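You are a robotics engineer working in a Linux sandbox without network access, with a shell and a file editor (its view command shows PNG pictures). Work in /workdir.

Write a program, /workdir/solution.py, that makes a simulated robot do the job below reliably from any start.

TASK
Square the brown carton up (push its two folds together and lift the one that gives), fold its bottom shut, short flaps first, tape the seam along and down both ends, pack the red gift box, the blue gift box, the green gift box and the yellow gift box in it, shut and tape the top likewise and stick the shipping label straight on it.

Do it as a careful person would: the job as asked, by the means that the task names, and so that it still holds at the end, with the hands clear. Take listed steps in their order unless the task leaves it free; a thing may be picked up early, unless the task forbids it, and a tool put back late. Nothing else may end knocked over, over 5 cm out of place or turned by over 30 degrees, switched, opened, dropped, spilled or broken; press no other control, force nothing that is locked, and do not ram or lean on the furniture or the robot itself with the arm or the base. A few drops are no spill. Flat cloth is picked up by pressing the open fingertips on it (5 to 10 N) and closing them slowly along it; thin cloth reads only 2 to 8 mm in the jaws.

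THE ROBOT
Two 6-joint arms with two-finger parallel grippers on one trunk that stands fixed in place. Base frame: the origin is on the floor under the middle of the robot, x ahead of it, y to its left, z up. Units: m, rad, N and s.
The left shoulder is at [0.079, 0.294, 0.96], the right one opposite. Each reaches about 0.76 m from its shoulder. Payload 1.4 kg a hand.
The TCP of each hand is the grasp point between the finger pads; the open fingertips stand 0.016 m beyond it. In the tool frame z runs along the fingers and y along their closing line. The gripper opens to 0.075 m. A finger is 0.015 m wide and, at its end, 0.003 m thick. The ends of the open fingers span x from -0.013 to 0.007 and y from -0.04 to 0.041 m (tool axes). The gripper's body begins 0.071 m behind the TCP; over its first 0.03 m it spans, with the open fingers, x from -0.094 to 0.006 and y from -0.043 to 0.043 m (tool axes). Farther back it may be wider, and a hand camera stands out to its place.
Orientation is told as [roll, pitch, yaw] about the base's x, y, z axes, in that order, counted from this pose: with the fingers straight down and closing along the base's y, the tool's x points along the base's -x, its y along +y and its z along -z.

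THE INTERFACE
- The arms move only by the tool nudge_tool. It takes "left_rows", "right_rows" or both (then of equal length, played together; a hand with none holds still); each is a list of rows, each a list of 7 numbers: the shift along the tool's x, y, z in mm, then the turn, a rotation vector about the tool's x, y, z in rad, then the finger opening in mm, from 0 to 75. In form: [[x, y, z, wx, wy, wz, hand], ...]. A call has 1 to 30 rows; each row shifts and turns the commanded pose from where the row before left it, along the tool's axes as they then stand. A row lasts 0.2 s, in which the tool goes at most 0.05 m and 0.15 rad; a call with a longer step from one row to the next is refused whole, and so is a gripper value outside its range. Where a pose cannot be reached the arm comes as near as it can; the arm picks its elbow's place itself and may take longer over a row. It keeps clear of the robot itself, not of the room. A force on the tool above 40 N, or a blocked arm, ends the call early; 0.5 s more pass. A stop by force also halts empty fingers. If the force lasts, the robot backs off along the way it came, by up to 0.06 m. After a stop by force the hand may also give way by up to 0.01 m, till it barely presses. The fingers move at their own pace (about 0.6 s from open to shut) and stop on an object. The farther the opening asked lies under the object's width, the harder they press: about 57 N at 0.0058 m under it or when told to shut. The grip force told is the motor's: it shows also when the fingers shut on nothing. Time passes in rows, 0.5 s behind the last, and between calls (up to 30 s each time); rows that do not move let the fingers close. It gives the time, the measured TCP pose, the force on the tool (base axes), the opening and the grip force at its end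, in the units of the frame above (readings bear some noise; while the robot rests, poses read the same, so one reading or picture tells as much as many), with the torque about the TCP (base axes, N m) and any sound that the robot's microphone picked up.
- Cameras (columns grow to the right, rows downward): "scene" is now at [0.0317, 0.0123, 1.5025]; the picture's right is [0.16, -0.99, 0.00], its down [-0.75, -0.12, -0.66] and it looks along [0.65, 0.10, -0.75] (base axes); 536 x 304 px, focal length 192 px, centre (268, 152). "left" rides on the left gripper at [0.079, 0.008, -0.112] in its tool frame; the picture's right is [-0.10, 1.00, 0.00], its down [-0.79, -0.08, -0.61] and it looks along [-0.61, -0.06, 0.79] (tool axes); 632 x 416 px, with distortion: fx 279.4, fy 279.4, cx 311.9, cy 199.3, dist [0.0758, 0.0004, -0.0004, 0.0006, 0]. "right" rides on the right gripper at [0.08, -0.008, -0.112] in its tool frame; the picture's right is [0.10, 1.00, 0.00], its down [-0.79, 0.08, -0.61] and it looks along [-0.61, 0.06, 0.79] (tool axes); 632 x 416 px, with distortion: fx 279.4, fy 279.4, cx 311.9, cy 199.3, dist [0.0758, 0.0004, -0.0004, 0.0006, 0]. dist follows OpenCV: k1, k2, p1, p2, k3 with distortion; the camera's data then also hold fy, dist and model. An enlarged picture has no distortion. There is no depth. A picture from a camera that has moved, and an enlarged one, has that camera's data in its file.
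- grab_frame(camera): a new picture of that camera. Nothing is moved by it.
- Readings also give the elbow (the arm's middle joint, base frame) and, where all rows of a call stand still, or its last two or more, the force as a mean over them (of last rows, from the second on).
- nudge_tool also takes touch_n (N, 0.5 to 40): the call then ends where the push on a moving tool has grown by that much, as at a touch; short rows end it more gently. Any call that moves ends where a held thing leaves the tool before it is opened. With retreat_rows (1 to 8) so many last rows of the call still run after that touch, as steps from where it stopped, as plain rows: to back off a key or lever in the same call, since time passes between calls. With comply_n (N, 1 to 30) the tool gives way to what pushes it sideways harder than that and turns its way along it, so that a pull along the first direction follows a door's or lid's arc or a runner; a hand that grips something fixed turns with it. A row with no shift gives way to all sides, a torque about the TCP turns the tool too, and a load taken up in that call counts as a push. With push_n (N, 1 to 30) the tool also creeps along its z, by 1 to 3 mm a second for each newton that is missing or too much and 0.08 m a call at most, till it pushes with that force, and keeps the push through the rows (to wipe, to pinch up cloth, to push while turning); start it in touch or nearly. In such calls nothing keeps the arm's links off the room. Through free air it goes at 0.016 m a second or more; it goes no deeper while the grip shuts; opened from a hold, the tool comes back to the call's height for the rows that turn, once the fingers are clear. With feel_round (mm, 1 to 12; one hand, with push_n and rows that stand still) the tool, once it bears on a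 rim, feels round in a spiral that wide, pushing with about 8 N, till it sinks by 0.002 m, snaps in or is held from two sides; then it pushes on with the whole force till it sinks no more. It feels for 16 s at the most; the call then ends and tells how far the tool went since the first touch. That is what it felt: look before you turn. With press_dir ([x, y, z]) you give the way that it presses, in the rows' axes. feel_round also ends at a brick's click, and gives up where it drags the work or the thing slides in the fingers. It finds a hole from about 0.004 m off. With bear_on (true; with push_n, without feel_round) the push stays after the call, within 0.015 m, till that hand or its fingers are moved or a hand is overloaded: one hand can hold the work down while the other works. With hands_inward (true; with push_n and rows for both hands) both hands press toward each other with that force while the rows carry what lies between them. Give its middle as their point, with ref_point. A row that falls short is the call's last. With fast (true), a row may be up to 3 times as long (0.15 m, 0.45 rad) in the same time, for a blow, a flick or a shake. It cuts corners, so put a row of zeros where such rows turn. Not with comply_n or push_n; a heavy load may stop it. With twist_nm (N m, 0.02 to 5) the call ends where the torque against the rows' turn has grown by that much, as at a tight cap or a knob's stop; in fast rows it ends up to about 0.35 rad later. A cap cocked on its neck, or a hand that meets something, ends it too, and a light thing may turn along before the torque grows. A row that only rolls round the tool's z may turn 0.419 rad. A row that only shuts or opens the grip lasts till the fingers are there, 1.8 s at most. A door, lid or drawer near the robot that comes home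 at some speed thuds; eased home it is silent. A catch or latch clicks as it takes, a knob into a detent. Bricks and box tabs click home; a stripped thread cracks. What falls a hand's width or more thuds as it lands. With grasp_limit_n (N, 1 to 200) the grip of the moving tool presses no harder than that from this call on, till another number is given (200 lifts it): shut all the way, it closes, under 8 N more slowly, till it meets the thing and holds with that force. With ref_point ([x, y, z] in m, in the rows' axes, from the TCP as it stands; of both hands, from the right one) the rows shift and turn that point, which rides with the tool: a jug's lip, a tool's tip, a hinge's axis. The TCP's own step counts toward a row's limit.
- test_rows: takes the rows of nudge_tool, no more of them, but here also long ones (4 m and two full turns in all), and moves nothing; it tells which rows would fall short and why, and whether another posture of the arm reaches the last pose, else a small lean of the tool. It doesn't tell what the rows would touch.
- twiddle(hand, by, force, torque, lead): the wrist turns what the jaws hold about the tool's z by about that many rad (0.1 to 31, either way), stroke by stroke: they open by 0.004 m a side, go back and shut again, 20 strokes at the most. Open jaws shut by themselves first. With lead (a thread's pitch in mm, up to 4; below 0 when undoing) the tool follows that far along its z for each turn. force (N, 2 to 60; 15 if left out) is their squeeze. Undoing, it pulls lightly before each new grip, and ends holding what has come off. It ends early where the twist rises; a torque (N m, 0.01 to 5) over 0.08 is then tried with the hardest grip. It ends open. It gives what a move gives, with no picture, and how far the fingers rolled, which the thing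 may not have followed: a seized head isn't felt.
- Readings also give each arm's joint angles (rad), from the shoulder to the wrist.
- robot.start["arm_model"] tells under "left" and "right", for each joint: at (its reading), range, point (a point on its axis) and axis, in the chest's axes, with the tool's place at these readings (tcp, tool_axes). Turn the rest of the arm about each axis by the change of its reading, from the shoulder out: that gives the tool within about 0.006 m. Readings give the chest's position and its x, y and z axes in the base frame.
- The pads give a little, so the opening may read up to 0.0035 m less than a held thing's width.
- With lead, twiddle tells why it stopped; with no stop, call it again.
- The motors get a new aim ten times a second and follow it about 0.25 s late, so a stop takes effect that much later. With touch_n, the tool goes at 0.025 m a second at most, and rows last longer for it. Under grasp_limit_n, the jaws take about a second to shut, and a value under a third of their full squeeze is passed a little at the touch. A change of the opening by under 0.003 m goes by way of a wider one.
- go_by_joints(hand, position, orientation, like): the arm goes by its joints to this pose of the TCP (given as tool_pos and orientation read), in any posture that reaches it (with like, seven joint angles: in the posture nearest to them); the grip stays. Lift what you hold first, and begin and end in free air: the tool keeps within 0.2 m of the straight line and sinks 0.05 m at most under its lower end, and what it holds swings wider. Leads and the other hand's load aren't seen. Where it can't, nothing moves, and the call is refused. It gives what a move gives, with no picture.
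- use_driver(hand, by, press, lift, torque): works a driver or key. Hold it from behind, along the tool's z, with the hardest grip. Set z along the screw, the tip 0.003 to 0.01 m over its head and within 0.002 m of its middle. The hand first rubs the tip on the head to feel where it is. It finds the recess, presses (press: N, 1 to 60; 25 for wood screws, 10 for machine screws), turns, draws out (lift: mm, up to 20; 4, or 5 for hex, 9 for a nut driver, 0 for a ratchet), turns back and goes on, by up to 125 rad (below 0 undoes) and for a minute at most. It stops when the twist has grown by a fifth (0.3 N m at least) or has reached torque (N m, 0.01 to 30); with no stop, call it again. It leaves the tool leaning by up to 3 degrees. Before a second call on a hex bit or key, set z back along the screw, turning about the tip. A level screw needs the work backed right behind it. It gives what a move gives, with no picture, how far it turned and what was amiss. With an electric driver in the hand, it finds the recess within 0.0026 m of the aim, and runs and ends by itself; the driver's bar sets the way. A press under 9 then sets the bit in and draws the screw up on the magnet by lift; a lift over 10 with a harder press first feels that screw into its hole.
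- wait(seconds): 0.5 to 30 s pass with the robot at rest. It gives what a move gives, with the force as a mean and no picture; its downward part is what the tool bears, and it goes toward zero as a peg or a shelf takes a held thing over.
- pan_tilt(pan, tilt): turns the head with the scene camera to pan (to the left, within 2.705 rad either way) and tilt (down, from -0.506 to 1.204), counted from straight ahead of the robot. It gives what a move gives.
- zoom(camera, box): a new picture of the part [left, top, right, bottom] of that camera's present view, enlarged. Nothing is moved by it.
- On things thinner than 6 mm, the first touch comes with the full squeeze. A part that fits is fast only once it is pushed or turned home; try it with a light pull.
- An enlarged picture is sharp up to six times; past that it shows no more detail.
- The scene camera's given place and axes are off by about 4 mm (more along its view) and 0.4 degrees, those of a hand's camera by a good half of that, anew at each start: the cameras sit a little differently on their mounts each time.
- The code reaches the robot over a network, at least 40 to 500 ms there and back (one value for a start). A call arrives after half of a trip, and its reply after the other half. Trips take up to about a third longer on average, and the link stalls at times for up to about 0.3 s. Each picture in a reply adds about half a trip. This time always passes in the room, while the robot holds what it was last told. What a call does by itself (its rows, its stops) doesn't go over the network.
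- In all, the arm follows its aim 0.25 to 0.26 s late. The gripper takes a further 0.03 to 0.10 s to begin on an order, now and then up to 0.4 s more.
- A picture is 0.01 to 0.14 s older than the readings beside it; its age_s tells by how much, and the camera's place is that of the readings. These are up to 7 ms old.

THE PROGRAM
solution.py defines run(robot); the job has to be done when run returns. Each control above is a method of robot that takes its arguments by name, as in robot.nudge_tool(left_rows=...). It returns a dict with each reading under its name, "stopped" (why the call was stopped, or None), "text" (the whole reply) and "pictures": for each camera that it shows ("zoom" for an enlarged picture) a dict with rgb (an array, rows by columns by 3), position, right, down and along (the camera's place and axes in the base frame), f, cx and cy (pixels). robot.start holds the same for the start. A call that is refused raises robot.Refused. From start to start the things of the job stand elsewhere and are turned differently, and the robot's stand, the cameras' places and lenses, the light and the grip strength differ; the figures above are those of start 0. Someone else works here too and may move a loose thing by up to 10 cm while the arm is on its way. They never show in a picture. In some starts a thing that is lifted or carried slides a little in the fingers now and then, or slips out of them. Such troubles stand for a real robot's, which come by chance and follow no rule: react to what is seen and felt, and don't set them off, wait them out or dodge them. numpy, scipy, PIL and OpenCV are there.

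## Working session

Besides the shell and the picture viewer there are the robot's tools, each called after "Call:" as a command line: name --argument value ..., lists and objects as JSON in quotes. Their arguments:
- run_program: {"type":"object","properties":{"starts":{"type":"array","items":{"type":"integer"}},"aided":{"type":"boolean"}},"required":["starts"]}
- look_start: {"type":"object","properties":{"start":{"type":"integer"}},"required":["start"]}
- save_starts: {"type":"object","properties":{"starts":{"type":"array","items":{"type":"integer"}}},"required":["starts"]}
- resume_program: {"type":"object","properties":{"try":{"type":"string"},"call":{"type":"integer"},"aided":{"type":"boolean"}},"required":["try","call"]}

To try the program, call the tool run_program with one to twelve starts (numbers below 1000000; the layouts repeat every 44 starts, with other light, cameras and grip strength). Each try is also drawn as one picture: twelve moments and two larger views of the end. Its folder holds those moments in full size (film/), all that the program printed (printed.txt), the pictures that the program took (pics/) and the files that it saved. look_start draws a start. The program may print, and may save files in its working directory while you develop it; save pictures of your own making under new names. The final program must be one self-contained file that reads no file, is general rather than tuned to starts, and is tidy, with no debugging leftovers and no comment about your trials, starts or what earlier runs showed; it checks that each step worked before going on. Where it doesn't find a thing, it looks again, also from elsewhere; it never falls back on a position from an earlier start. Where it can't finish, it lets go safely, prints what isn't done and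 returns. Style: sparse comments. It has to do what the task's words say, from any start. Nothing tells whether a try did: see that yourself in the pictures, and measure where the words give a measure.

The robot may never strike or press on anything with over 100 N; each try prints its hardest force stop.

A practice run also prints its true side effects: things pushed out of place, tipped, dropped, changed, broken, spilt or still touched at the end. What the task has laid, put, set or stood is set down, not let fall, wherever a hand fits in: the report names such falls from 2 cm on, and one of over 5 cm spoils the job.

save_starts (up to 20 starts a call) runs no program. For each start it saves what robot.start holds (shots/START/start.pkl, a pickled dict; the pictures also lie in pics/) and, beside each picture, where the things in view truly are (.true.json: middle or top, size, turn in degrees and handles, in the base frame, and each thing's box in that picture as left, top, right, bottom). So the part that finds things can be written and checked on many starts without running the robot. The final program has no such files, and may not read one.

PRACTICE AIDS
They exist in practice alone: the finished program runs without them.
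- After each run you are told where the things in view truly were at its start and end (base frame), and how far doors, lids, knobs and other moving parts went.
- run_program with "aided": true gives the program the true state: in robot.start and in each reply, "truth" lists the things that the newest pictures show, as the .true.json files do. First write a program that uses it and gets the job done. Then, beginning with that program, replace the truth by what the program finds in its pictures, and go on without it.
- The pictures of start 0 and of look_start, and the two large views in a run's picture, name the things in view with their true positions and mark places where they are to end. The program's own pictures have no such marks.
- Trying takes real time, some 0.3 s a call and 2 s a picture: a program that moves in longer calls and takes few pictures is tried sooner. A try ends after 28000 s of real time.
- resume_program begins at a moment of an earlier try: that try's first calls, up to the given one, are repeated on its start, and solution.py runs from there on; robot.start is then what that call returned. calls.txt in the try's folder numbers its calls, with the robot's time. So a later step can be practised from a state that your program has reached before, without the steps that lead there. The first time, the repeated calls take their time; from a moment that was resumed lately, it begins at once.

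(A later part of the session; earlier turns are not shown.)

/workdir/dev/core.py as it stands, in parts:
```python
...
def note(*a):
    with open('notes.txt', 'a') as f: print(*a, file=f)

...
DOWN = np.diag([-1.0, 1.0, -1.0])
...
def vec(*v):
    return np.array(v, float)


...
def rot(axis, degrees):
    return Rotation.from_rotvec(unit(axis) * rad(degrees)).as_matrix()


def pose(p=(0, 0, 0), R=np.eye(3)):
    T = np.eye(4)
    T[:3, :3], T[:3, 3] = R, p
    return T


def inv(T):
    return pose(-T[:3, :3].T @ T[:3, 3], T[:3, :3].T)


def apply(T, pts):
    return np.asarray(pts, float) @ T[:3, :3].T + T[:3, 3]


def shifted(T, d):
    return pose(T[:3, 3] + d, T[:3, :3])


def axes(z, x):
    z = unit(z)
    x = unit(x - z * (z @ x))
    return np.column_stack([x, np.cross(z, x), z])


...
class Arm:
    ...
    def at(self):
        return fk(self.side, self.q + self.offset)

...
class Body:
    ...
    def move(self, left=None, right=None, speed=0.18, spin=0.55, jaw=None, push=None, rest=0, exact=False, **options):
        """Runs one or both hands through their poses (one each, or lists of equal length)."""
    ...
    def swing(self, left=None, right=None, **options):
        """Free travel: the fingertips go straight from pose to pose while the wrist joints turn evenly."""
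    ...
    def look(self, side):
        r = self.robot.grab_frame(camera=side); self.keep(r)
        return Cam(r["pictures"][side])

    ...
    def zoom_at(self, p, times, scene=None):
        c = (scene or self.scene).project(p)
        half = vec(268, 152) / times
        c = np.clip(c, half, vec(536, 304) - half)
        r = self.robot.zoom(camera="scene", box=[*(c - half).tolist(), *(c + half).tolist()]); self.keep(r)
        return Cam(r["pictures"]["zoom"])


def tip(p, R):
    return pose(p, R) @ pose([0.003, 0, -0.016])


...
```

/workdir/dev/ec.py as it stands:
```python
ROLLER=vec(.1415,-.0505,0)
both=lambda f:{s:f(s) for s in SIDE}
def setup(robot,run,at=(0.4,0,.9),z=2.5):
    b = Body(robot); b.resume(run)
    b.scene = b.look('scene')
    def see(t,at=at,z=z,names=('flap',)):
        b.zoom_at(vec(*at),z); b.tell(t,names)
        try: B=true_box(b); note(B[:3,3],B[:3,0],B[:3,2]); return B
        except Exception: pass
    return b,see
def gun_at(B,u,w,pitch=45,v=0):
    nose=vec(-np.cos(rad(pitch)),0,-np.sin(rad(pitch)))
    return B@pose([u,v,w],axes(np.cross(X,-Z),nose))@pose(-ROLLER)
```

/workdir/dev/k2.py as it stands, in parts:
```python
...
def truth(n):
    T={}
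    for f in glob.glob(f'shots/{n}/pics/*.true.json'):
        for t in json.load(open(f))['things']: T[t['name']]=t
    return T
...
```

```bash
cd /workdir/dev && for f in e9.py e10.py e11.py e12.py e14.py fake.py tools.py mont.py last.sh k2.py; do echo "#### $f"; cat $f; done; ls ../runs/030_start2 ../runs/030_start2/*/
```

```text
#### e9.py
def run(robot):
    b = Body(robot); b.resume('019_start2')
    b.scene = b.look('scene')
    def see(t):
        b.zoom_at(vec(0.36,0.0,0.9),2.5); b.tell(t,['left wall','flap'])
        if b.truth: B=true_box(b); note(B[:3,3],B[:3,0],B[:3,2])
    B=pose([.367,-.003,.861],rot(Z,-4))
    def flap(s,a,r=.055,off=.006):
        k=SIDE[s]; tilt=np.interp(a,[0,60,135],[50,40,20])
        R=axes(rot(X,-k*tilt)@-Z,k*Y)
        return B@tip(vec(0,k*.1118,.042)+rot(X,k*a)@vec(0,k*off,r),R)
    both=lambda f:{s:f(s) for s in SIDE}
    go=lambda A,**k:b.move(**both(lambda s:[flap(s,a) for a in A]),**k)
    for t in (8,25):
        b.now=robot.wait(seconds=t); b.tell('held',['bottom'])
        go((125,100,75,60,45),speed=.05); b.tell('rel',['bottom'])
        if t==8: go((60,75,90,105,120,135,150),speed=.06)
    b.now=robot.wait(seconds=10); see('rel')
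#### e10.py
def run(robot):
    b = Body(robot); b.resume('020_start2')
    b.scene = b.look('scene')
    def see(t):
        b.zoom_at(vec(0.4,0.0,0.9),2.5); b.tell(t,['left wall','flap'])
        if b.truth: B=true_box(b); note(B[:3,3],B[:3,0],B[:3,2]); return B
    both=lambda f:{s:f(s) for s in SIDE}
    B=pose([.374,-.004,.861],rot(Z,87)); B1=pose([.41,-.02,.861],rot(Z,25))
    RG=rot(X,-12)@axes(-Z,Y)
    G=lambda z:tip([0,.04,z],RG)
    b.swing(left=[shifted(b.left.goal,vec(0,.06,.06)),B@G(.14)],right=[shifted(b.right.goal,vec(0,-.08,.07)),tip([.35,-.25,.98],DOWN)],jaw=dict(left=45,right=0))
    b.move(left=B@G(.05),speed=.06)
    b.move(left=B@G(.05),jaw=60,rest=2); b.tell('spread',['bottom'])
    for z in (.04,.03,.02,.01):
        b.move(left=B@G(z),speed=.02,push=dict(left=-2*Z)); b.tell(z,['bottom'])
    b.move(left=B@G(.01)); see('down')
    b.move(left=[blend(B,B1,s)@G(.01) for s in np.linspace(0,1,8)[1:]],speed=.06,spin=.35)
    T=see('yawed')
    B=B1 if T is None else pose(T[:3,3]-vec(0,.01,0),axes(Z,-T[:3,0]))
    def flap(s,a,r=.052,off=.005):
        k=SIDE[s]
        return B@tip(vec(0,k*.0767,.0455)+rot(X,k*a)@vec(0,k*off,r),rot(X,-k*40)@rot(Y,-18+k*14)@DOWN)
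    def go(s,A,f=3,**k): b.move(**{s:[flap(s,a) for a in A]},push={s:[B[:3,:3]@rot(X,SIDE[s]*a)@vec(0,-SIDE[s]*f,0) for a in A]},**k)
    b.swing(right=flap('right',0,off=.05))
    b.move(right=flap('right',0,off=.015),speed=.08)
    go('right',(0,15,30),speed=.03); see(30)
    go('right',(45,60,75,90),speed=.03); see(90)
#### e11.py
def run(robot):
    b = Body(robot); b.resume('024_start2')
    b.scene = b.look('scene')
    def see(t):
        b.zoom_at(vec(0.4,0.0,0.9),2.5); b.tell(t,['left wall','flap'])
        if b.truth: B=true_box(b); note(B[:3,3],B[:3,0],B[:3,2]); return B
    both=lambda f:{s:f(s) for s in SIDE}
    B=pose([.41,-.02,.861],rot(Z,25)); RB=B[:3,:3]
    G=lambda z,y=.05:tip([0,y,z],rot(X,-12)@axes(-Z,Y))
    b.move(left=B@G(.01,.04),jaw=40,rest=2)
    b.move(left=B@G(.055),speed=.06); b.move(left=B@G(.055),jaw=66,rest=2)
    b.move(left=B@G(.03),speed=.02,push=dict(left=-1*Z)); b.tell('wedge',['bottom'])
    def flap(s,d,h,tilt=45):
        k=SIDE[s]
        return B@tip(vec(0,k*(.0767-d)-.005*(k<0),.0455+h),rot(X,-k*tilt)@rot(Y,-18+k*14)@DOWN)
    edge=lambda a,up=0:flap('right',.0755*np.sin(rad(a))+.016,.0755*np.cos(rad(a))+up,60)
    def force(a,F=3.5):
        V=min(9,F/max(np.sin(rad(a)),.01)); return RB@vec(0,(F-V*np.sin(rad(a)))/np.cos(rad(a)),-V)
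    b.move(right=[flap('right',-.03,.095,60),edge(0,.018)],speed=.1)
    b.move(right=edge(0),push=dict(right=-9*Z),speed=.03); see('on')
    for A in ((10,20,30),(40,50,58)):
        b.move(right=[edge(a) for a in A],push=dict(right=[force(a) for a in A]),speed=.03); see(A)
    b.move(left=B@G(.03),jaw=50,rest=2); b.tell('free',['bottom'])
    b.move(left=[B@G(.08),eased('left',B@G(.14))],speed=.1)
    b.swing(left=[eased('left',flap('left',-.06,.1)),flap('left',-.03,.056)],jaw=0); see('round')
    b.move(right=[edge(50,.03),flap('right',0,.09),flap('right',0,.056)],speed=.08); see('off')
    def go(P):
        b.move(**both(lambda s:[flap(s,max(d,.025) if s=='right' else d,h) for d,h,_,_ in P]),push=both(lambda s:[RB@vec(0,-SIDE[s]*f,-g) for _,_,f,g in P]),speed=.03)
    go([(0,.056,1,0),(.015,.056,3,0),(.03,.052,4,0),(.045,.04,4,2)]); see(45)
    go([(.05,.02,2,5),(.05,0,0,7)]); see(90)
#### e12.py
def run(robot):
    b,see=setup(robot,'027_start2')
    B=pose([.41,-.02,.861],rot(Z,25)); RB=B[:3,:3]
    def flap(s,d,h,tilt=45,x=0):
        k=SIDE[s]
        return eased(s,B@tip(vec(x,k*(.0767-d)-.005*(k<0),.0455+h),rot(X,-k*tilt)@rot(Y,-18+k*14)@DOWN))
    edge=lambda s,a,up=0,x=0:flap(s,.0755*np.sin(rad(a))+.016,.0755*np.cos(rad(a))+up,60,x)
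    def force(s,a,F=3.5):
        V=min(9,F/max(np.sin(rad(a)),.01)); return RB@vec(0,-SIDE[s]*(F-V*np.sin(rad(a)))/np.cos(rad(a)),-V)
    s='right'; A=(70,80,88)
    b.move(right=[edge(s,a) for a in A],left=[flap('left',-.04,.095,60,-.03)],push={s:[force(s,a,5) for a in A]},speed=.04,rest=20); b.tell('r',['bottom'])
    b.move(right=[edge(s,65),edge(s,45,.015),flap(s,.04,.06,x=.03)],speed=.08)
    b.move(right=[flap(s,.04,.03,x=.03),flap(s,.047,0,x=.03)],push={s:[-2*Z,-7*Z]},speed=.04); b.tell('r',['bottom'])
    s='left'
    b.move(left=edge(s,0,.018,-.03),speed=.1)
    b.move(left=edge(s,0,0,-.03),push={s:-9*Z},speed=.03)
    A=(10,20,30,40,50,60,70,80,86)
    b.move(left=[edge(s,a,0,-.03) for a in A],push={s:[force(s,a,4) for a in A]},speed=.03,rest=20); see('left')
    H=lambda h:eased('left',B@tip([-.06,0,.0455+h],rot(Z,-35)@rot(Y,-45)@DOWN))
    b.move(left=[edge(s,65,0,-.03),edge(s,45,.015,-.03)],speed=.08)
    b.swing(left=H(.07),jaw=75); b.tell('off',['bottom'])
    b.move(left=H(0),push={s:-10*Z},speed=.04); see('hold')
    Gun=pose([.384,-.381-.012,.769],rot(Z,10)); G=tip([-.04,-.017,-.02],rot(Y,-40)@DOWN)
    b.swing(right=[flap('right',0,.06),flap('right',-.1,.06),shifted(Gun@G,vec(0,0,.11))],jaw=60); b.look('right')
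    b.move(right=Gun@G,speed=.06,exact=True); b.look('right')
    b.move(right=Gun@G,jaw=0,rest=4); see('grip',(.35,-.38,.8),3,['gun']); b.look('right')
    b.right.weight,b.right.weight_at=3,apply(inv(G),vec(10,0,0)/1000)
    b.move(right=shifted(Gun@G,.1*Z),speed=.06,exact=True); see('up',(.35,-.38,.85),3,['gun']); b.look('right')
#### e14.py
def run(robot):
    b,see=setup(robot,'027_start2')
    B=pose([.41,-.02,.861],rot(Z,25)); RB=B[:3,:3]
    def flap(s,d,h,tilt=45,x=0):
        k=SIDE[s]
        return eased(s,B@tip(vec(x,k*(.0767-d)-.005*(k<0),.0455+h),rot(X,-k*tilt)@rot(Y,-18+k*14)@DOWN))
    edge=lambda s,a,up=0,x=0:flap(s,.0755*np.sin(rad(a))+.016,.0755*np.cos(rad(a))+up,60,x)
    def force(s,a,F=3.5):
        V=min(9,F/max(np.sin(rad(a)),.01)); return RB@vec(0,-SIDE[s]*(F-V*np.sin(rad(a)))/np.cos(rad(a)),-V)
    s='right'; A=(70,80,88)
    b.move(right=[edge(s,a) for a in A],left=[flap('left',-.04,.095,60,-.03)],push={s:[force(s,a,5) for a in A]},speed=.04,rest=20); b.tell('r',['bottom'])
    b.move(right=[edge(s,65),edge(s,45,.015),flap(s,.04,.06,x=.03)],speed=.08)
    b.move(right=[flap(s,.04,.03,x=.03),flap(s,.047,0,x=.03)],push={s:[-2*Z,-7*Z]},speed=.04); b.tell('r',['bottom'])
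    s='left'
    b.move(left=edge(s,0,.018,-.03),speed=.1)
    b.move(left=edge(s,0,0,-.03),push={s:-9*Z},speed=.03)
    A=(10,20,30,40,50,60,70,80,86)
    b.move(left=[edge(s,a,0,-.03) for a in A],push={s:[force(s,a,4) for a in A]},speed=.03,rest=20); b.tell('left',['bottom'])
    H=lambda h:eased('left',B@tip([-.06,0,.0455+h],rot(Z,-35)@rot(Y,-45)@DOWN))
    b.move(left=[edge(s,65,0,-.03),edge(s,45,.015,-.03)],speed=.08)
    b.swing(left=H(.07),jaw=75); b.tell('off',['bottom'])
    b.move(left=H(0),push={s:-10*Z},speed=.04); see('hold')
    Gun=pose([.384,-.381-.012,.769],rot(Z,10)); G=tip([-.04,-.017,-.02],rot(Y,-40)@DOWN)
    b.swing(right=[flap('right',0,.06),flap('right',-.1,.06),shifted(Gun@G,vec(0,0,.11))],jaw=60)
    b.move(right=Gun@G,speed=.06,exact=True)
    b.move(right=Gun@G,jaw=0,rest=4); see('grip',(.35,-.38,.8),3,['gun'])
    b.right.weight,b.right.weight_at=3,apply(inv(G),vec(10,0,0)/1000)
    b.move(right=shifted(Gun@G,.1*Z),speed=.06,exact=True); see('up',(.35,-.38,.85),3,['gun'])
    see0=see
    G=tip([-.04,-.017,-.02],rot(Y,-40)@DOWN)
    def see(t):
        see0(t,(.46,0,.92),4,['gun','front bottom','back bottom','tape']); b.look('left')
        M=b.right.at@inv(G); g=b.truth.get('red tape gun'); note('   model',M[:3,3],apply(M,[-.0934,-.017,0]),g and g['handles'],'roller',apply(inv(B)@M,ROLLER))
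    B=pose([.412,-.017,.9085],rot(Z,206)); RB=B[:3,:3]
    b.right.weight=3.4; b.right.push_at=apply(inv(G),ROLLER)
    P=lambda u,w,p=45:gun_at(B,u,w,p)@G
    b.swing(right=[shifted(b.right.goal,vec(.05,.05,.2)),P(-.15,.06)],exact=True); see('over')
    b.move(right=P(-.15,-.045),speed=.06,exact=True); see('low')
    b.move(right=P(-.1256,-.045),push=dict(right=RB@vec(3,0,0)),speed=.02); see('on')
    b.move(right=P(-.1256,-.015),push=dict(right=RB@vec(3,0,1)),speed=.02); see('up')
    A=(0,30,60,90)
    b.move(right=[P(-.1136-.012*np.cos(rad(a)),.012*np.sin(rad(a))) for a in A]+[P(-.06,.012)],push=dict(right=[RB@rot(Y,a)@vec(3,0,1) for a in A]+[RB@vec(1,0,-5)]),speed=.02); see('top')
#### fake.py
# dry run of solution.py against a kinematic stub
import sys,runpy,pickle,os,numpy as np
os.makedirs('/tmp/dry',exist_ok=True); os.chdir('/tmp/dry'); os.system('rm -f *')
g=runpy.run_path('/workdir/solution.py'); globals().update(g)
class R:
    Refused=ValueError
    def __init__(s):
        s.start=pickle.load(open('/workdir/shots/2/start.pkl','rb'))
        if len(sys.argv)>1:
            f=open(f'/workdir/runs/{sys.argv[1]}/states.pkl','rb')
            while True:
                try: m=pickle.load(f)
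                except EOFError: break
                if len(sys.argv)>2 and m[2]['time']>float(sys.argv[2])+.01: break
                s.start.update(m[2])
        s.start.pop('truth',None); s.s=dict(s.start); s.s['stopped']=None; s.s['text']=''
    def nudge_tool(s,**k):
        s.s=dict(s.s)
        for h in SIDE:
            T=pose(s.s[h+'_tool_pos'],Rotation.from_euler('xyz',s.s[h+'_orientation']).as_matrix()@DOWN)
            for r in k.get(h+'_rows',[]):
                assert np.linalg.norm(r[:3])<=50 and np.linalg.norm(r[3:6])<=.15
                T=T@pose(np.array(r[:3])/1000,Rotation.from_rotvec(r[3:6]).as_matrix())
            s.s[h+'_tool_pos']=T[:3,3]; s.s[h+'_orientation']=Rotation.from_matrix(T[:3,:3]@DOWN).as_euler('xyz')
        return s.s
    def __getattr__(s,n): return lambda **k: dict(s.s,pictures=dict(s.start['pictures'],zoom=s.start['pictures']['scene']))
g['run'](R()); print('dry ok')
#### tools.py
import sys; sys.path.insert(0,'/workdir/dev')
from core import *
def pics(run):
    return [(k,Cam(v),r) for r in load_log(run) for k,v in r['pictures'].items()]
def ortho(cam,T,x0,x1,y0,y1,z,res,grid=0.01):
    xs=np.arange(x0,x1,res); ys=np.arange(y1,y0,-res)
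    G=np.stack([*np.meshgrid(xs,ys),np.full((len(ys),len(xs)),z)],-1)
    px=cam.project(apply(T,G)).astype(np.float32)-0.5
    im=cv2.remap(cam.rgb[...,::-1].copy(),px[...,0],px[...,1],cv2.INTER_CUBIC)
    if grid:
        for x in np.arange(np.ceil(x0/grid),x1/grid):
            u=int(round((x*grid-x0)/res)); im[::4,min(u,im.shape[1]-1)]=(255,255,0); cv2.putText(im,f'{x*grid*1000:.0f}',(u-8,10),0,0.3,(0,255,0))
        for y in np.arange(np.ceil(y0/grid),y1/grid):
            v=int(round((y1-y*grid)/res)); im[min(v,im.shape[0]-1),::4]=(255,255,0); cv2.putText(im,f'{y*grid*1000:.0f}',(0,v+3),0,0.3,(0,255,0))
    return im
def stack(ims,cols):
    h=max(i.shape[0] for i in ims); w=max(i.shape[1] for i in ims); rows=(len(ims)+cols-1)//cols
    M=np.zeros((rows*h,cols*w,3),np.uint8)
    for k,i in enumerate(ims): M[k//cols*h:k//cols*h+i.shape[0],k%cols*w:k%cols*w+i.shape[1]]=i
    return M
def moves(run):
    out=[]
    with open(f'/workdir/runs/{run}/moves.pkl','rb') as f:
        while True:
            try: out.append(pickle.load(f))
            except EOFError: return out
#### mont.py
#!/usr/bin/env python3
import sys, cv2, numpy as np, os
# usage: mont.py cols scale files...
cols=int(sys.argv[1]); sc=float(sys.argv[2]); fs=sys.argv[3:]
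ims=[]
for f in fs:
    crop=None
    if '@' in f: f,c=f.split('@'); crop=[int(v) for v in c.split(',')]
    im=cv2.imread(f)
    if crop: im=im[crop[1]:crop[3],crop[0]:crop[2]]
    im=cv2.resize(im,None,fx=sc,fy=sc,interpolation=cv2.INTER_CUBIC if sc>1 else cv2.INTER_AREA)
    lab=os.path.basename(f)[:-4]
    if len(set(os.path.dirname(g) for g in fs))>1: lab=f.split('/')[-3]+' '+lab
    cv2.putText(im,lab,(3,12),cv2.FONT_HERSHEY_SIMPLEX,0.42,(0,0,0),3);cv2.putText(im,lab,(3,12),cv2.FONT_HERSHEY_SIMPLEX,0.42,(0,255,255),1)
    ims.append(im)
h=max(i.shape[0] for i in ims); w=max(i.shape[1] for i in ims)
rows=(len(ims)+cols-1)//cols
M=np.zeros((rows*h,cols*w,3),np.uint8)
for k,i in enumerate(ims): M[k//cols*h:k//cols*h+i.shape[0],k%cols*w:k%cols*w+i.shape[1]]=i
cv2.imwrite(os.environ.get('O','/workdir/m.png'),M); print(M.shape)
#### last.sh
#!/bin/bash
# last.sh [cols scale [tail]]
cd /workdir; R=$(ls -d runs/*/ | tail -1); echo $R; tail -${3:-60} $R/notes.txt | cut -c1-200; dev/mont.py ${1:-3} ${2:-1} $(ls $R/pics/*.png | grep -v -e /000_ -e scene)
#### k2.py
import sys; sys.path.insert(0,'dev')
from core import *
import glob
ROLLER=vec(.1415,-.0505,0)
def gun_at(B,u,w,pitch):
    nose=vec(-np.cos(rad(pitch)),0,-np.sin(rad(pitch)))
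    return B@pose([u,0,w],axes(np.cross(X,-Z),nose))@pose(-ROLLER)
def truth(n):
    T={}
    for f in glob.glob(f'shots/{n}/pics/*.true.json'):
        for t in json.load(open(f))['things']: T[t['name']]=t
    return T
if __name__=='__main__':
 for lean in (25,35,45):
  G=tip([-.065+lean*.0007,-.017,-.02],rot(Y,-lean)@DOWN)
  print('pick',lean,[round(joints_for('right',pose(t['centre'],rot(Z,t['yaw']))@G)[1],2).item() for t in [truth(n).get('red tape gun') for n in range(20)] if t])
  for x in (.33,.38,.45,.52):
    o=[]
    for y in (-.1,0,.08):
      for top in (.91,.835):
        ok=[]
        for yaw in range(40,181,5):
            B=pose([x,y,top],rot(Z,90+yaw))
            P=[(-.135,-.05,45),(-.125,.012,45),(0,.012,45),(.125,.012,45),(.125,-.05,45),(.135,-.05,65)]
            if min(joints_for('right',gun_at(B,*p)@G)[1] for p in P)>.05: ok.append(yaw)
        o.append((min(ok),max(ok)) if ok else None)
    print(lean,x,o)
../runs/030_start2:
calls.txt
film
film.png
log.pkl
notes.txt
pics
printed.txt
solution.py
states.pkl

../runs/030_start2/film/:
00_159s.png
01_165s.png
02_165s.png
03_177s.png
04_188s.png
05_200s.png
06_200s.png
07_213s.png
08_227s.png
09_240s.png
10_240s.png
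11_249s.png

../runs/030_start2/pics/:
106_scene.json
106_scene.png
121_zoom.json
121_zoom.png
126_zoom.json
126_zoom.png
128_zoom.json
128_zoom.png
131_zoom.json
131_zoom.png
132_left.json
132_left.png
134_zoom.json
134_zoom.png
135_left.json
135_left.png
137_zoom.json
137_zoom.png
138_left.json
138_left.png
141_zoom.json
141_zoom.png
142_left.json
142_left.png
144_zoom.json
144_zoom.png
145_left.json
145_left.png
```

```bash
cd /workdir && cat runs/030_start2/notes.txt | tail -40; python3 -c "
import json,glob
f=sorted(glob.glob('shots/2/pics/*scene*.true.json'))[0]
for t in json.load(open(f)): print(t)
"
```

```text
 t182.5 l (351 34 985) e(3 1 -5)(1 1 1) F(-1 -0 11) w0.0
 t193.7 l (383 -34 921) e(3 1 1)(-0 0 1) F(0 2 7) w0.0
## left bbf 90, fbf 83, lbf 90, rbf 90
 t195.8 l (372 -14 983) e(2 1 0)(0 -0 -0) F(-1 0 -2) w0.0
 t199.9 l (339 -43 983) e(-3 -1 -3)(-0 1 -1) F(-1 3 -2) w75.0
## off bbf 90, fbf 41, lbf 90, rbf 90
 t202.8 l (345 -44 922) e(3 -1 7)(0 -2 -1) F(-0 0 14) w75.0
## hold bbf 90, btf -1, fbf 88, lbf 90, rbf 90, rtf -0
[ 0.4096 -0.0115  0.8613] [-0.8962 -0.4437 -0.    ] [-0.0001  0.0002 -1.    ]
 t209.2 r (334 -418 869) e(-1 1 -0)(1 1 -0) F(1 -1 -0) w59.6
 t212.9 r (333 -419 756) e(-2 0 -3)(-0 1 0) F(-1 -0 -1) w59.6
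 t215.2 r (334 -417 757) e(-2 2 -3)(1 1 0) F(-2 0 -0) w22.0
## grip rtg [0.388, -0.394, 0.77] y13 t2
[ 0.4115 -0.0164  0.8613] [-0.8948 -0.4465  0.0008] [-0.0019  0.0019 -1.    ]
 t219.4 r (329 -416 854) e(-6 3 -5)(1 2 0) F(1 -0 -5) w21.8
## up rtg [0.383, -0.393, 0.864] y11 t3
[ 0.4115 -0.0163  0.8613] [-0.8949 -0.4463  0.0012] [-0.0018  0.001  -1.    ]
 t227.3 r (439 6 1118) e(-9 -8 -18)(-2 3 -1) F(-2 1 -5) w21.8
## over bbf 90, fbf 89, rtg [0.482, 0.032, 1.091] y29 t91
[ 0.4112 -0.0162  0.8612] [-0.8955 -0.4451  0.0021] [-0.0032  0.0019 -1.    ]
   model [0.4866 0.0171 1.0901] [ 0.4189 -0.0146  1.1485] [[0.412, -0.006, 1.143]] roller [-0.1384  0.0033  0.0423]
 t232.1 r (440 6 1020) e(-6 -7 -8)(-1 2 -1) F(0 0 -3) w21.8
## low bbf 90, fbf 89, rtg [0.483, 0.033, 0.995] y29 t91
[ 0.4112 -0.0162  0.8612] [-0.8955 -0.4451  0.0021] [-0.0032  0.0019 -1.    ]
   model [0.4873 0.0176 0.9933] [ 0.4185 -0.0146  1.0503] [[0.412, -0.006, 1.045]] roller [-0.142   0.0034 -0.0533]
 t236.0 r (426 -2 1023) e(10 -0 0)(0 -1 -0) F(10 4 -3) w21.8
## on bbf 90, fbf 89, rtg [0.471, 0.025, 1.002] y29 t91
[ 0.4112 -0.0163  0.8612] [-0.895  -0.446   0.0021] [-0.0032  0.0019 -1.    ]
   model [0.4746 0.01   0.9986] [ 0.4033 -0.0237  1.0516] [[0.398, -0.015, 1.048]] roller [-0.1342  0.0045 -0.0447]
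 t240.1 r (416 -5 1050) e(-10 -2 -9)(-0 2 0) F(1 1 -6) w21.8
   > the left forearm leant on something, up to 5 N
## up bbf 90, fbf 89, rtg [0.459, 0.023, 1.025] y31 t92
[ 0.4112 -0.0158  0.8612] [-0.894  -0.448   0.0022] [-0.0031  0.0012 -1.    ]
   model [0.4632 0.0076 1.0231] [ 0.3956 -0.0268  1.0801] [[0.39, -0.018, 1.075]] roller [-0.1157 -0.0021 -0.0236]
 t247.4 r (368 -33 1071) e(9 -7 -10)(-1 -0 -1) F(7 3 1) w21.8
   > the left forearm leant on something, up to 5 N
   > heard: rip, rip
## top bbf 90, fbf 90, rtg [0.412, -0.005, 1.051] y28 t90
[ 0.4071 -0.0153  0.8612] [-0.8826 -0.4702  0.0026] [-0.0038  0.0017 -1.    ]
   model [ 0.4163 -0.0214  1.0462] [ 0.3454 -0.0533  1.1006] [[0.339, -0.044, 1.098]] roller [-0.0654  0.0099  0.0016]
time_s
things
```

```bash
cd /workdir && ls runs/00[2-9]*/pics | head -120 | tr '\n' ' '; dev/mont.py 2 1.5 runs/030_start2/pics/{126,128,141,144}_zoom.png
```

```text
runs/002_start1/pics: 000_left.json 000_left.png 000_right.json 000_right.png 000_scene.json 000_scene.png  runs/003_start0/pics: 000_left.json 000_left.png 000_right.json 000_right.png 000_scene.json 000_scene.png  runs/004_start0/pics: 000_left.json 000_left.png 000_right.json 000_right.png 000_scene.json 000_scene.png 008_zoom.json 008_zoom.png 009_zoom.json 009_zoom.png 010_zoom.json 010_zoom.png 011_zoom.json 011_zoom.png  runs/005_start2/pics: 000_left.json 000_left.png 000_right.json 000_right.png 000_scene.json 000_scene.png 003_scene.json 003_scene.png 004_zoom.json 004_zoom.png 005_zoom.json 005_zoom.png 006_zoom.json 006_zoom.png 007_zoom.json 007_zoom.png 008_zoom.json 008_zoom.png 009_zoom.json 009_zoom.png 012_right.json 012_right.png 014_right.json 014_right.png 017_right.json 017_right.png 019_right.json 019_right.png 022_right.json 022_right.png 024_right.json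 024_right.png 027_right.json 027_right.png 030_right.json 030_right.png 032_right.json 032_right.png  runs/006_start2/pics: 000_left.json 000_left.png 000_right.json 000_right.png 000_scene.json 000_scene.png 003_scene.json 003_scene.png 004_zoom.json 004_zoom.png 006_left.json 006_left.png 009_left.json 009_left.png 011_left.json 011_left.png 014_left.json 014_left.png 017_left.json 017_left.png 019_left.json 019_left.png 022_left.json 022_left.png 024_left.json 024_left.png 027_left.json 027_left.png 029_left.json 029_left.png 032_left.json 032_left.png 036_right.json 036_right.png 038_right.json 038_right.png 040_right.json 040_right.png 043_right.json 043_right.png 046_right.json 046_right.png 048_right.json 048_right.png 051_right.json 051_right.png 053_right.json (912, 1608, 3)
```

View /workdir/m.png

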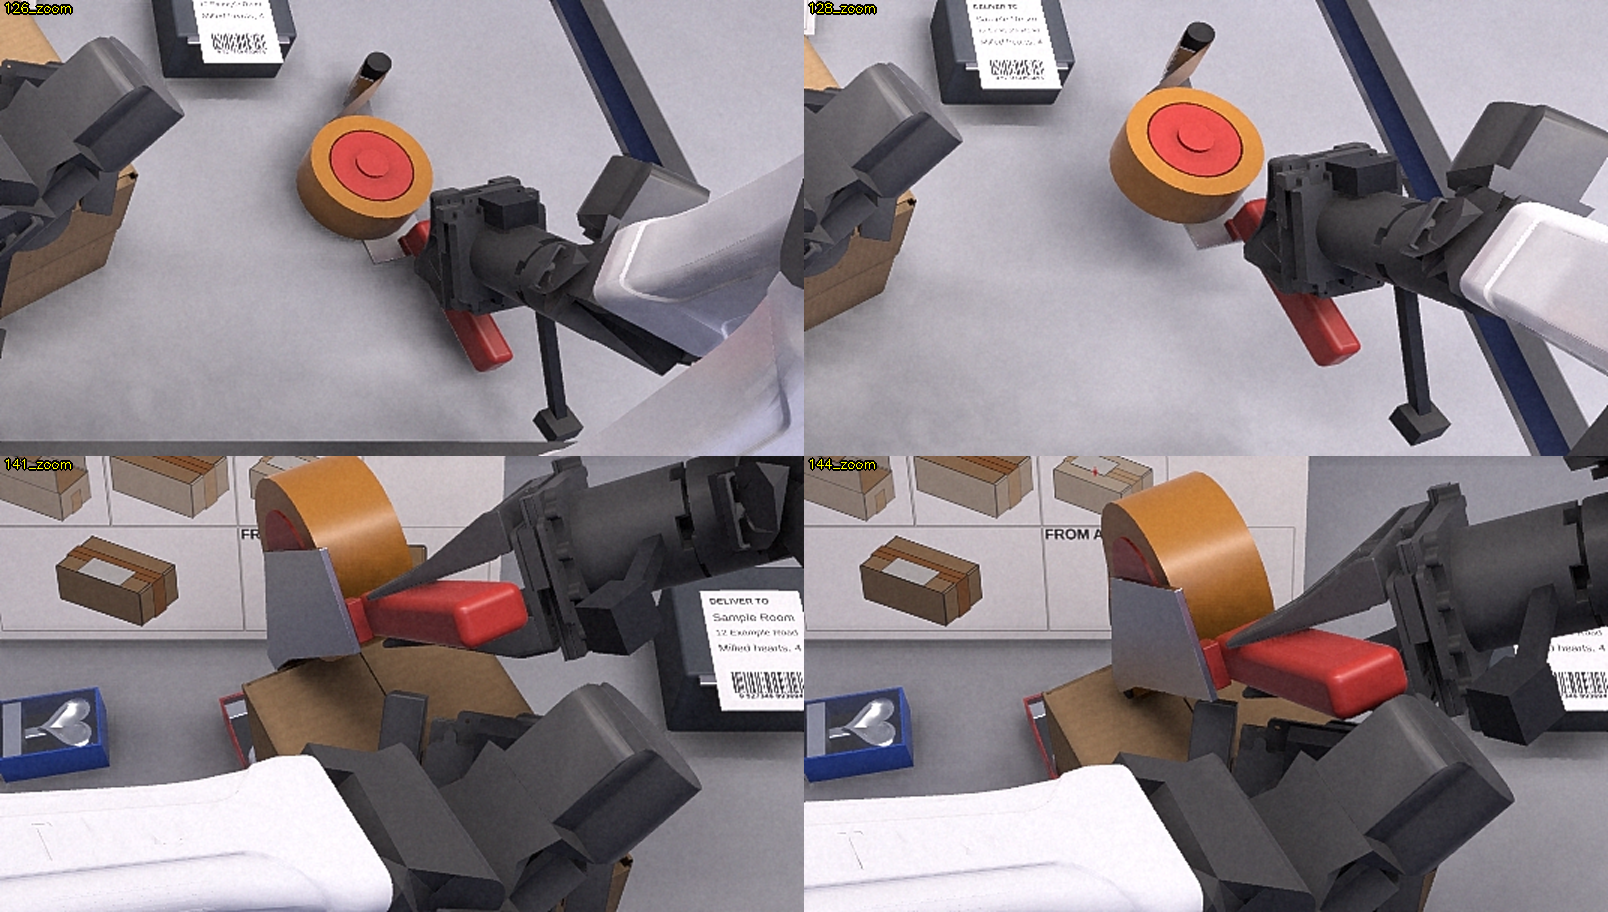

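```bash
cd /workdir && dev/mont.py 3 1 runs/005_start2/pics/00[4-9]_zoom.png
```

```text
(608, 1608, 3)
```

View /workdir/m.png

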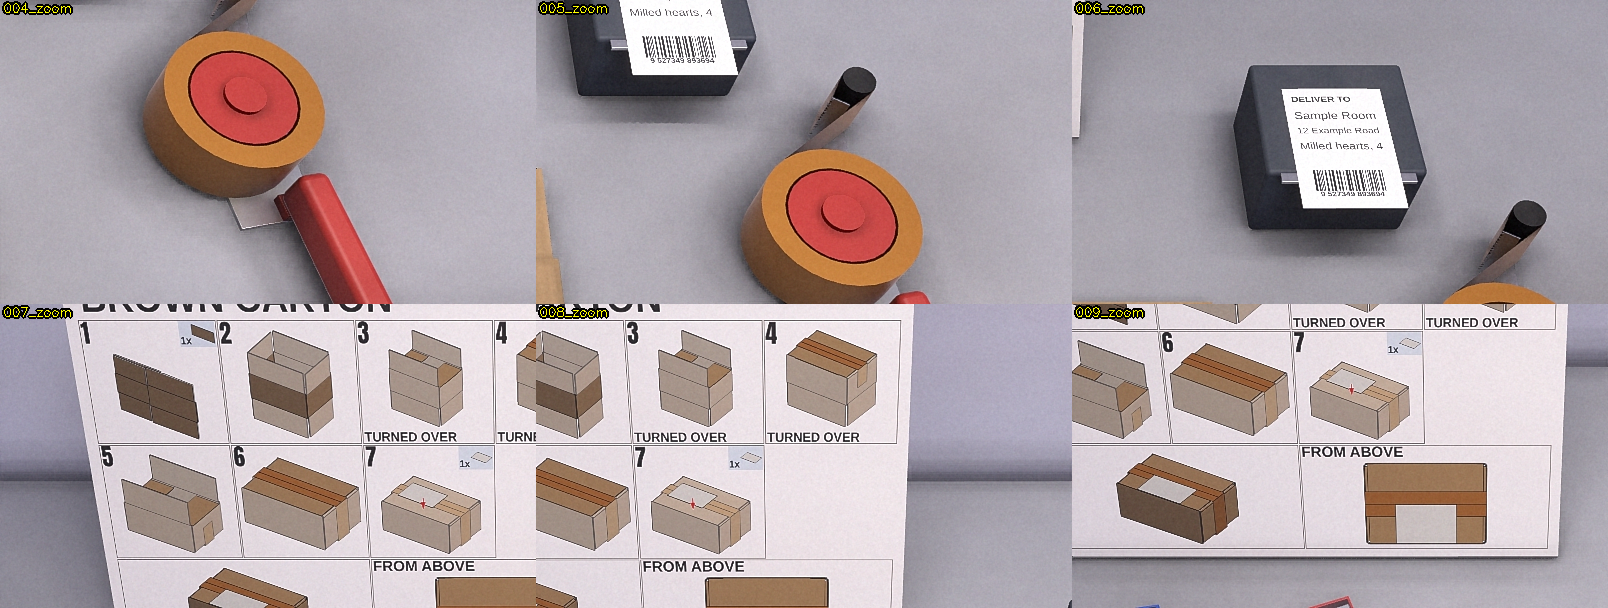

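```bash
cd /workdir && cat > dev/e15.py <<'E'
def run(robot):
    b=Body(robot); robot.pan_tilt(pan=0,tilt=1.0); b.scene=b.look('scene')
    Gun=pose([.384,-.381-.002,.769],rot(Z,10)); G=tip([-.04,-.017,-.02],rot(Y,-40)@DOWN)
    L=lambda h:tip([.44,.13,.747+h],rot(X,-50)@axes(-Z,-Y*0+X))
    b.swing(right=shifted(Gun@G,vec(0,0,.11)),left=L(.03),jaw=dict(left=75,right=60))
    b.move(right=Gun@G,left=L(0),push=dict(left=-12*Z),speed=.05,exact=True)
    b.move(right=Gun@G,jaw=0,rest=4)
    b.right.weight,b.right.weight_at=3.8,apply(inv(G),vec(15,0,0)/1000); b.right.push_at=apply(inv(G),ROLLER)
    b.move(right=shifted(Gun@G,.1*Z),speed=.08)
    B=pose([.46,-.01,.747],rot(Z,215)); RB=B[:3,:3]
    P=lambda u,w,p=45:gun_at(B,u,w,p)@G
    def see(t,pic=True):
        if pic: b.zoom_at(vec(.4,-.05,.78),5); b.look('left')
        M=b.right.at@inv(G)
        note('##',t,'roller',(apply(inv(B)@M,ROLLER)*1000).round(),'F',(RB.T@b.right.force).round(1))
    b.swing(right=[shifted(b.right.goal,vec(.05,.05,.1)),P(0,.06)],exact=True); see('over')
    b.move(right=P(0,.012),push=dict(right=-4*Z),speed=.02,rest=3); see('on',0)
    for u in (.02,.04,.06):
        b.move(right=P(u,.012),push=dict(right=-4*Z),speed=.02,rest=3); see(u,u>.05)
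    b.move(right=P(.08,.03),speed=.02,rest=3); see('lift')
    b.move(right=P(.1,.012),push=dict(right=-4*Z),speed=.02,rest=3); see('down')
    note([t for t in b.truth.values() if 'tape' in t['name']])
    for k,p in enumerate((70,90,105,120,135)):
        try: b.move(right=P(.1+.012*(k+1),.02,p),speed=.02,spin=.3,rest=3); see(p)
        except Trouble as e: note(e); break
    b.move(right=shifted(b.right.goal,.05*Z),speed=.03); see('end')
E
cat dev/core.py dev/ec.py dev/e15.py > solution.py; python3 dev/fake.py; cat /tmp/dry/notes.txt | tail
```

```text
Traceback (most recent call last):
  File "/workdir/dev/fake.py", line 27, in <module>
    g['run'](R()); print('dry ok')
    ~~~~~~~~^^^^^
  File "/workdir/solution.py", line 355, in run
    b.swing(right=shifted(Gun@G,vec(0,0,.11)),left=L(.03),jaw=dict(left=75,right=60))
    ~~~~~~~^^^^^^^^^^^^^^^^^^^^^^^^^^^^^^^^^^^^^^^^^^^^^^^^^^^^^^^^^^^^^^^^^^^^^^^^^^
  File "/workdir/solution.py", line 237, in swing
    return self.move(**steps, spin=0.72, speed=0.2, **options)
           ~~~~~~~~~^^^^^^^^^^^^^^^^^^^^^^^^^^^^^^^^^^^^^^^^^^
  File "/workdir/solution.py", line 212, in move
    raise Trouble(f"the {s} hand cannot reach {worst[:3, 3]} {joints_for(s, worst)}")
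<run_path>.Trouble: the left hand cannot reach [0.443  0.1423 0.7873] (array([ 0.0893,  0.6554,  2.0813,  0.299 ,  0.7029, -3.0032]), np.float64(-0.9442016370738386))
cat: /tmp/dry/notes.txt: No such file or directory
```

```bash
cd /workdir && sed -i 's/rot(X,-50)@axes(-Z,-Y\*0+X)/rot(X,-35)@axes(-Z,Y)/' dev/e15.py && cat dev/core.py dev/ec.py dev/e15.py > solution.py; python3 dev/fake.py; cat /tmp/dry/notes.txt | tail
```

```text
   > 
## down roller [109.  -5.   1.] F [-0.4 -0.2  0.4]
[]
 t0.0 r (336 -81 972) e(-4 11 10)(2 2 -0) F(0 0 0) w75.0
   > 
## 70 roller [109. -11.  30.] F [-0.4 -0.2  0.4]
 t0.0 r (384 -47 968) e(3 11 7)(1 0 -1) F(0 0 0) w75.0
   > 
## 90 roller [115.  -7.  27.] F [-0.4 -0.2  0.4]
the right hand cannot reach [ 0.4107 -0.0327  0.9458] (array([0.3194, 1.2185, 0.4792, 1.9926, 0.8149, 1.1794]), np.float64(-0.45760327500543174))Traceback (most recent call last):
  File "/workdir/dev/fake.py", line 27, in <module>
    g['run'](R()); print('dry ok')
    ~~~~~~~~^^^^^
  File "/workdir/solution.py", line 376, in run
    b.move(right=shifted(b.right.goal,.05*Z),speed=.03); see('end')
    ~~~~~~^^^^^^^^^^^^^^^^^^^^^^^^^^^^^^^^^^^^^^^^^^^^^
  File "/workdir/solution.py", line 212, in move
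    raise Trouble(f"the {s} hand cannot reach {worst[:3, 3]} {joints_for(s, worst)}")
<run_path>.Trouble: the right hand cannot reach [ 0.3803 -0.054   1.0111] (array([0.2816, 0.7545, 1.0527, 1.7022, 0.7599, 1.0822]), np.float64(-0.1672467922289964))
```

```bash
cd /workdir && python3 - <<'E'
s=open('dev/e15.py').read()
s=s[:s.index("    for k,p in enumerate")]+"""    b.move(right=P(.14,.012),push=dict(right=RB@vec(4,0,-8)),speed=.04,rest=3); see('hard')
    b.move(right=P(.14,.07),speed=.02,rest=3); see('peel')
"""
open('dev/e15.py','w').write(s)
E
cat dev/core.py dev/ec.py dev/e15.py > solution.py; python3 dev/fake.py
```

```text
dry ok
```

Call:
run_program --starts '[2]' --aided true

```text
start 2: the program ran to its end; ended at 54 s after 27 calls; force stops 0; side effects: parcel left top is still touched; parcel gun is still touched; picture: runs/031_start2/film.png
truly, at the start (base frame, m): brown carton middle [0.36, 0.085, 0.742], turned -90.0 degrees; red gift box middle [0.539, 0.101, 0.756], turned 111.0 degrees; brown carton inside top [0.32, 0.085, 0.818], turned -90.0 degrees; blue gift box middle [0.543, 0.271, 0.756], turned -169.0 degrees; green gift box middle [0.304, 0.26, 0.756], turned -80.0 degrees; yellow gift box middle [0.408, 0.466, 0.756], turned -123.0 degrees; shipping label middle [0.58, -0.27, 0.815], turned -90.0 degrees; red tape gun middle [0.384, -0.381, 0.769], turned 10.0 degrees; brown carton left bottom flap middle [0.28, 0.12, 0.748], turned to 0.0 degrees (shut 90.0, open 0.0); brown carton left wall middle [0.36, 0.12, 0.748], turned to 2.0 degrees (shut 90.0, open 0.0); brown carton front bottom flap middle [0.276, 0.085, 0.742], turned to 0.0 degrees (shut 90.0, open 0.0); brown carton left top flap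 middle [0.44, 0.12, 0.748], turned to 0.0 degrees (shut 90.0, open 0.0); brown carton front top flap middle [0.444, 0.085, 0.742], turned to 0.0 degrees (shut 90.0, open 0.0); brown carton right bottom flap middle [0.28, -0.1, 0.744], turned to -0.0 degrees (shut 90.0, open 0.0); brown carton right wall middle [0.36, -0.1, 0.744], turned to 2.0 degrees (shut 90.0, open 0.0); label feeder middle [0.606, -0.27, 0.777], turned -90.0 degrees
truly, at the end (base frame, m): brown carton middle [0.361, 0.085, 0.742], turned -90.0 degrees; red gift box middle [0.539, 0.101, 0.756], turned 111.0 degrees; brown carton inside top [0.321, 0.085, 0.819], turned -90.0 degrees; blue gift box middle [0.543, 0.271, 0.756], turned -169.0 degrees; green gift box middle [0.304, 0.26, 0.756], turned -80.0 degrees; yellow gift box middle [0.408, 0.466, 0.756], turned -123.0 degrees; shipping label middle [0.58, -0.27, 0.815], turned -90.0 degrees; brown carton left top flap middle [0.441, 0.12, 0.748], turned to 0.6 degrees (shut 90.0, open 0.0); brown carton front top flap middle [0.445, 0.085, 0.742], turned to -0.1 degrees (shut 90.0, open 0.0); brown carton left wall middle [0.361, 0.12, 0.748], turned to 2.0 degrees (shut 90.0, open 0.0); red tape gun middle [0.286, -0.122, 0.937], turned 35.0 degrees; brown carton left bottom flap middle [0.281, 0.12, 0.748], turned to 0.0 degrees (shut 90.0, open 0.0); brown carton front bottom flap middle [0.277, 0.085, 0.742], turned to 0.0 degrees (shut 90.0, open 0.0); brown carton back top flap middle [0.444, -0.065, 0.751], turned to 0.5 degrees (shut 90.0, open 0.0); brown carton back wall middle [0.36, -0.065, 0.751], turned to 178.0 degrees (shut 90.0, open 0.0); brown carton right bottom flap middle [0.28, -0.1, 0.744], turned to -0.0 degrees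 (shut 90.0, open 0.0)
truly, parts that move: brown carton left bottom flap turns from 90 (shut) to 0 (open) degrees: 0 at the start, 0 to 0 on the way, 0 at the end; brown carton left wall turns from 90 (shut) to 0 (open) degrees: 2 at the start, 2 to 2 on the way, 2 at the end; brown carton front bottom flap turns from 90 (shut) to 0 (open) degrees: 0 at the start, 0 to 0 on the way, 0 at the end; brown carton left top flap turns from 90 (shut) to 0 (open) degrees: 0 at the start, 0 to 0.6 on the way, 0.6 at the end; brown carton front top flap turns from 90 (shut) to 0 (open) degrees: 0 at the start, -0.1 to 0 on the way, -0.1 at the end; brown carton right bottom flap turns from 90 (shut) to 0 (open) degrees: -0 at the start, -0 to -0 on the way, -0 at the end; brown carton right wall turns from 90 (shut) to 0 (open) degrees: 2 at the start, 2 to 2 on the way, 2 at the end; brown carton back top flap turns from 90 (shut) to 0 (open) degrees: 0 at the start, 0 to 0.5 on the way, 0.5 at the end
```

```bash
cd /workdir && dev/last.sh 4 0.75 50
```

```text
runs/031_start2/
 t6.3 l (441 142 789) e(1 0 0)(0 0 0) F(-3 1 1) w75.0
 t6.3 r (333 -407 869) e(-2 2 -0)(-0 0 0) F(3 -1 -0) w60.0
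 t10.1 l (430 145 765) e(-10 4 6)(1 2 -0) F(-4 3 20) w74.4
 t10.1 r (331 -406 755) e(-5 3 -5)(0 1 0) F(-1 -1 -2) w60.0
 t12.3 r (331 -406 756) e(-5 3 -4)(1 1 0) F(-2 0 2) w21.8
 t14.7 r (335 -409 860) e(-0 -0 1)(-0 -0 -0) F(0 0 -6) w21.8
 t20.3 r (359 -68 962) e(-4 -5 -8)(-1 1 -0) F(-1 -1 -4) w21.8
## over roller [ 6.  2. 52.] F [ 0.9  0.1 -3.7]
 t25.7 r (361 -67 919) e(-1 -2 -2)(-0 0 -0) F(0 -0 4) w21.8
## on roller [ 2.  1. 10.] F [0.2 0.2 3.7]
 t28.2 r (343 -79 919) e(-3 1 -1)(0 0 0) F(3 0 -1) w21.8
## 0.02 roller [22. -2. 11.] F [-2.2  1.3 -1.3]
 t30.8 r (327 -90 919) e(-2 0 -1)(-0 0 0) F(3 1 -1) w21.8
## 0.04 roller [42. -1. 11.] F [-2.7  1.2 -0.6]
 t33.4 r (312 -102 920) e(-1 0 -0)(0 -0 0) F(3 1 -1) w21.8
## 0.06 roller [61. -1. 12.] F [-3.3  0.9 -1.1]
 t37.9 r (292 -113 937) e(-8 0 -4)(0 1 0) F(3 0 -4) w21.8
## lift roller [86. -5. 26.] F [-2.3  1.4 -4.5]
 t42.2 r (278 -125 919) e(0 3 1)(1 -1 0) F(1 -0 1) w21.8
## down roller [98. -2. 13.] F [-0.8  0.8  1.4]
[{'name': 'red tape gun', 'centre': [0.32, -0.091, 0.893], 'size': [0.307, 0.125, 0.058], 'yaw': 38.0, 'tilt': 90, 'foot_top_z': [0.748, 1.038], 'handles': [[0.255, -0.142, 0.938]]}]
 t46.2 r (238 -148 923) e(-15 -0 -1)(0 2 0) F(2 2 5) w21.8
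## hard roller [153.  -9.  11.] F [-2.5 -0.4  5.2]
 t52.2 r (242 -153 969) e(-7 -13 -13)(-3 1 1) F(-1 0 -6) w21.8
## peel roller [153.   7.  57.] F [ 0.8 -0.7 -5.6]
(936, 1896, 3)
```

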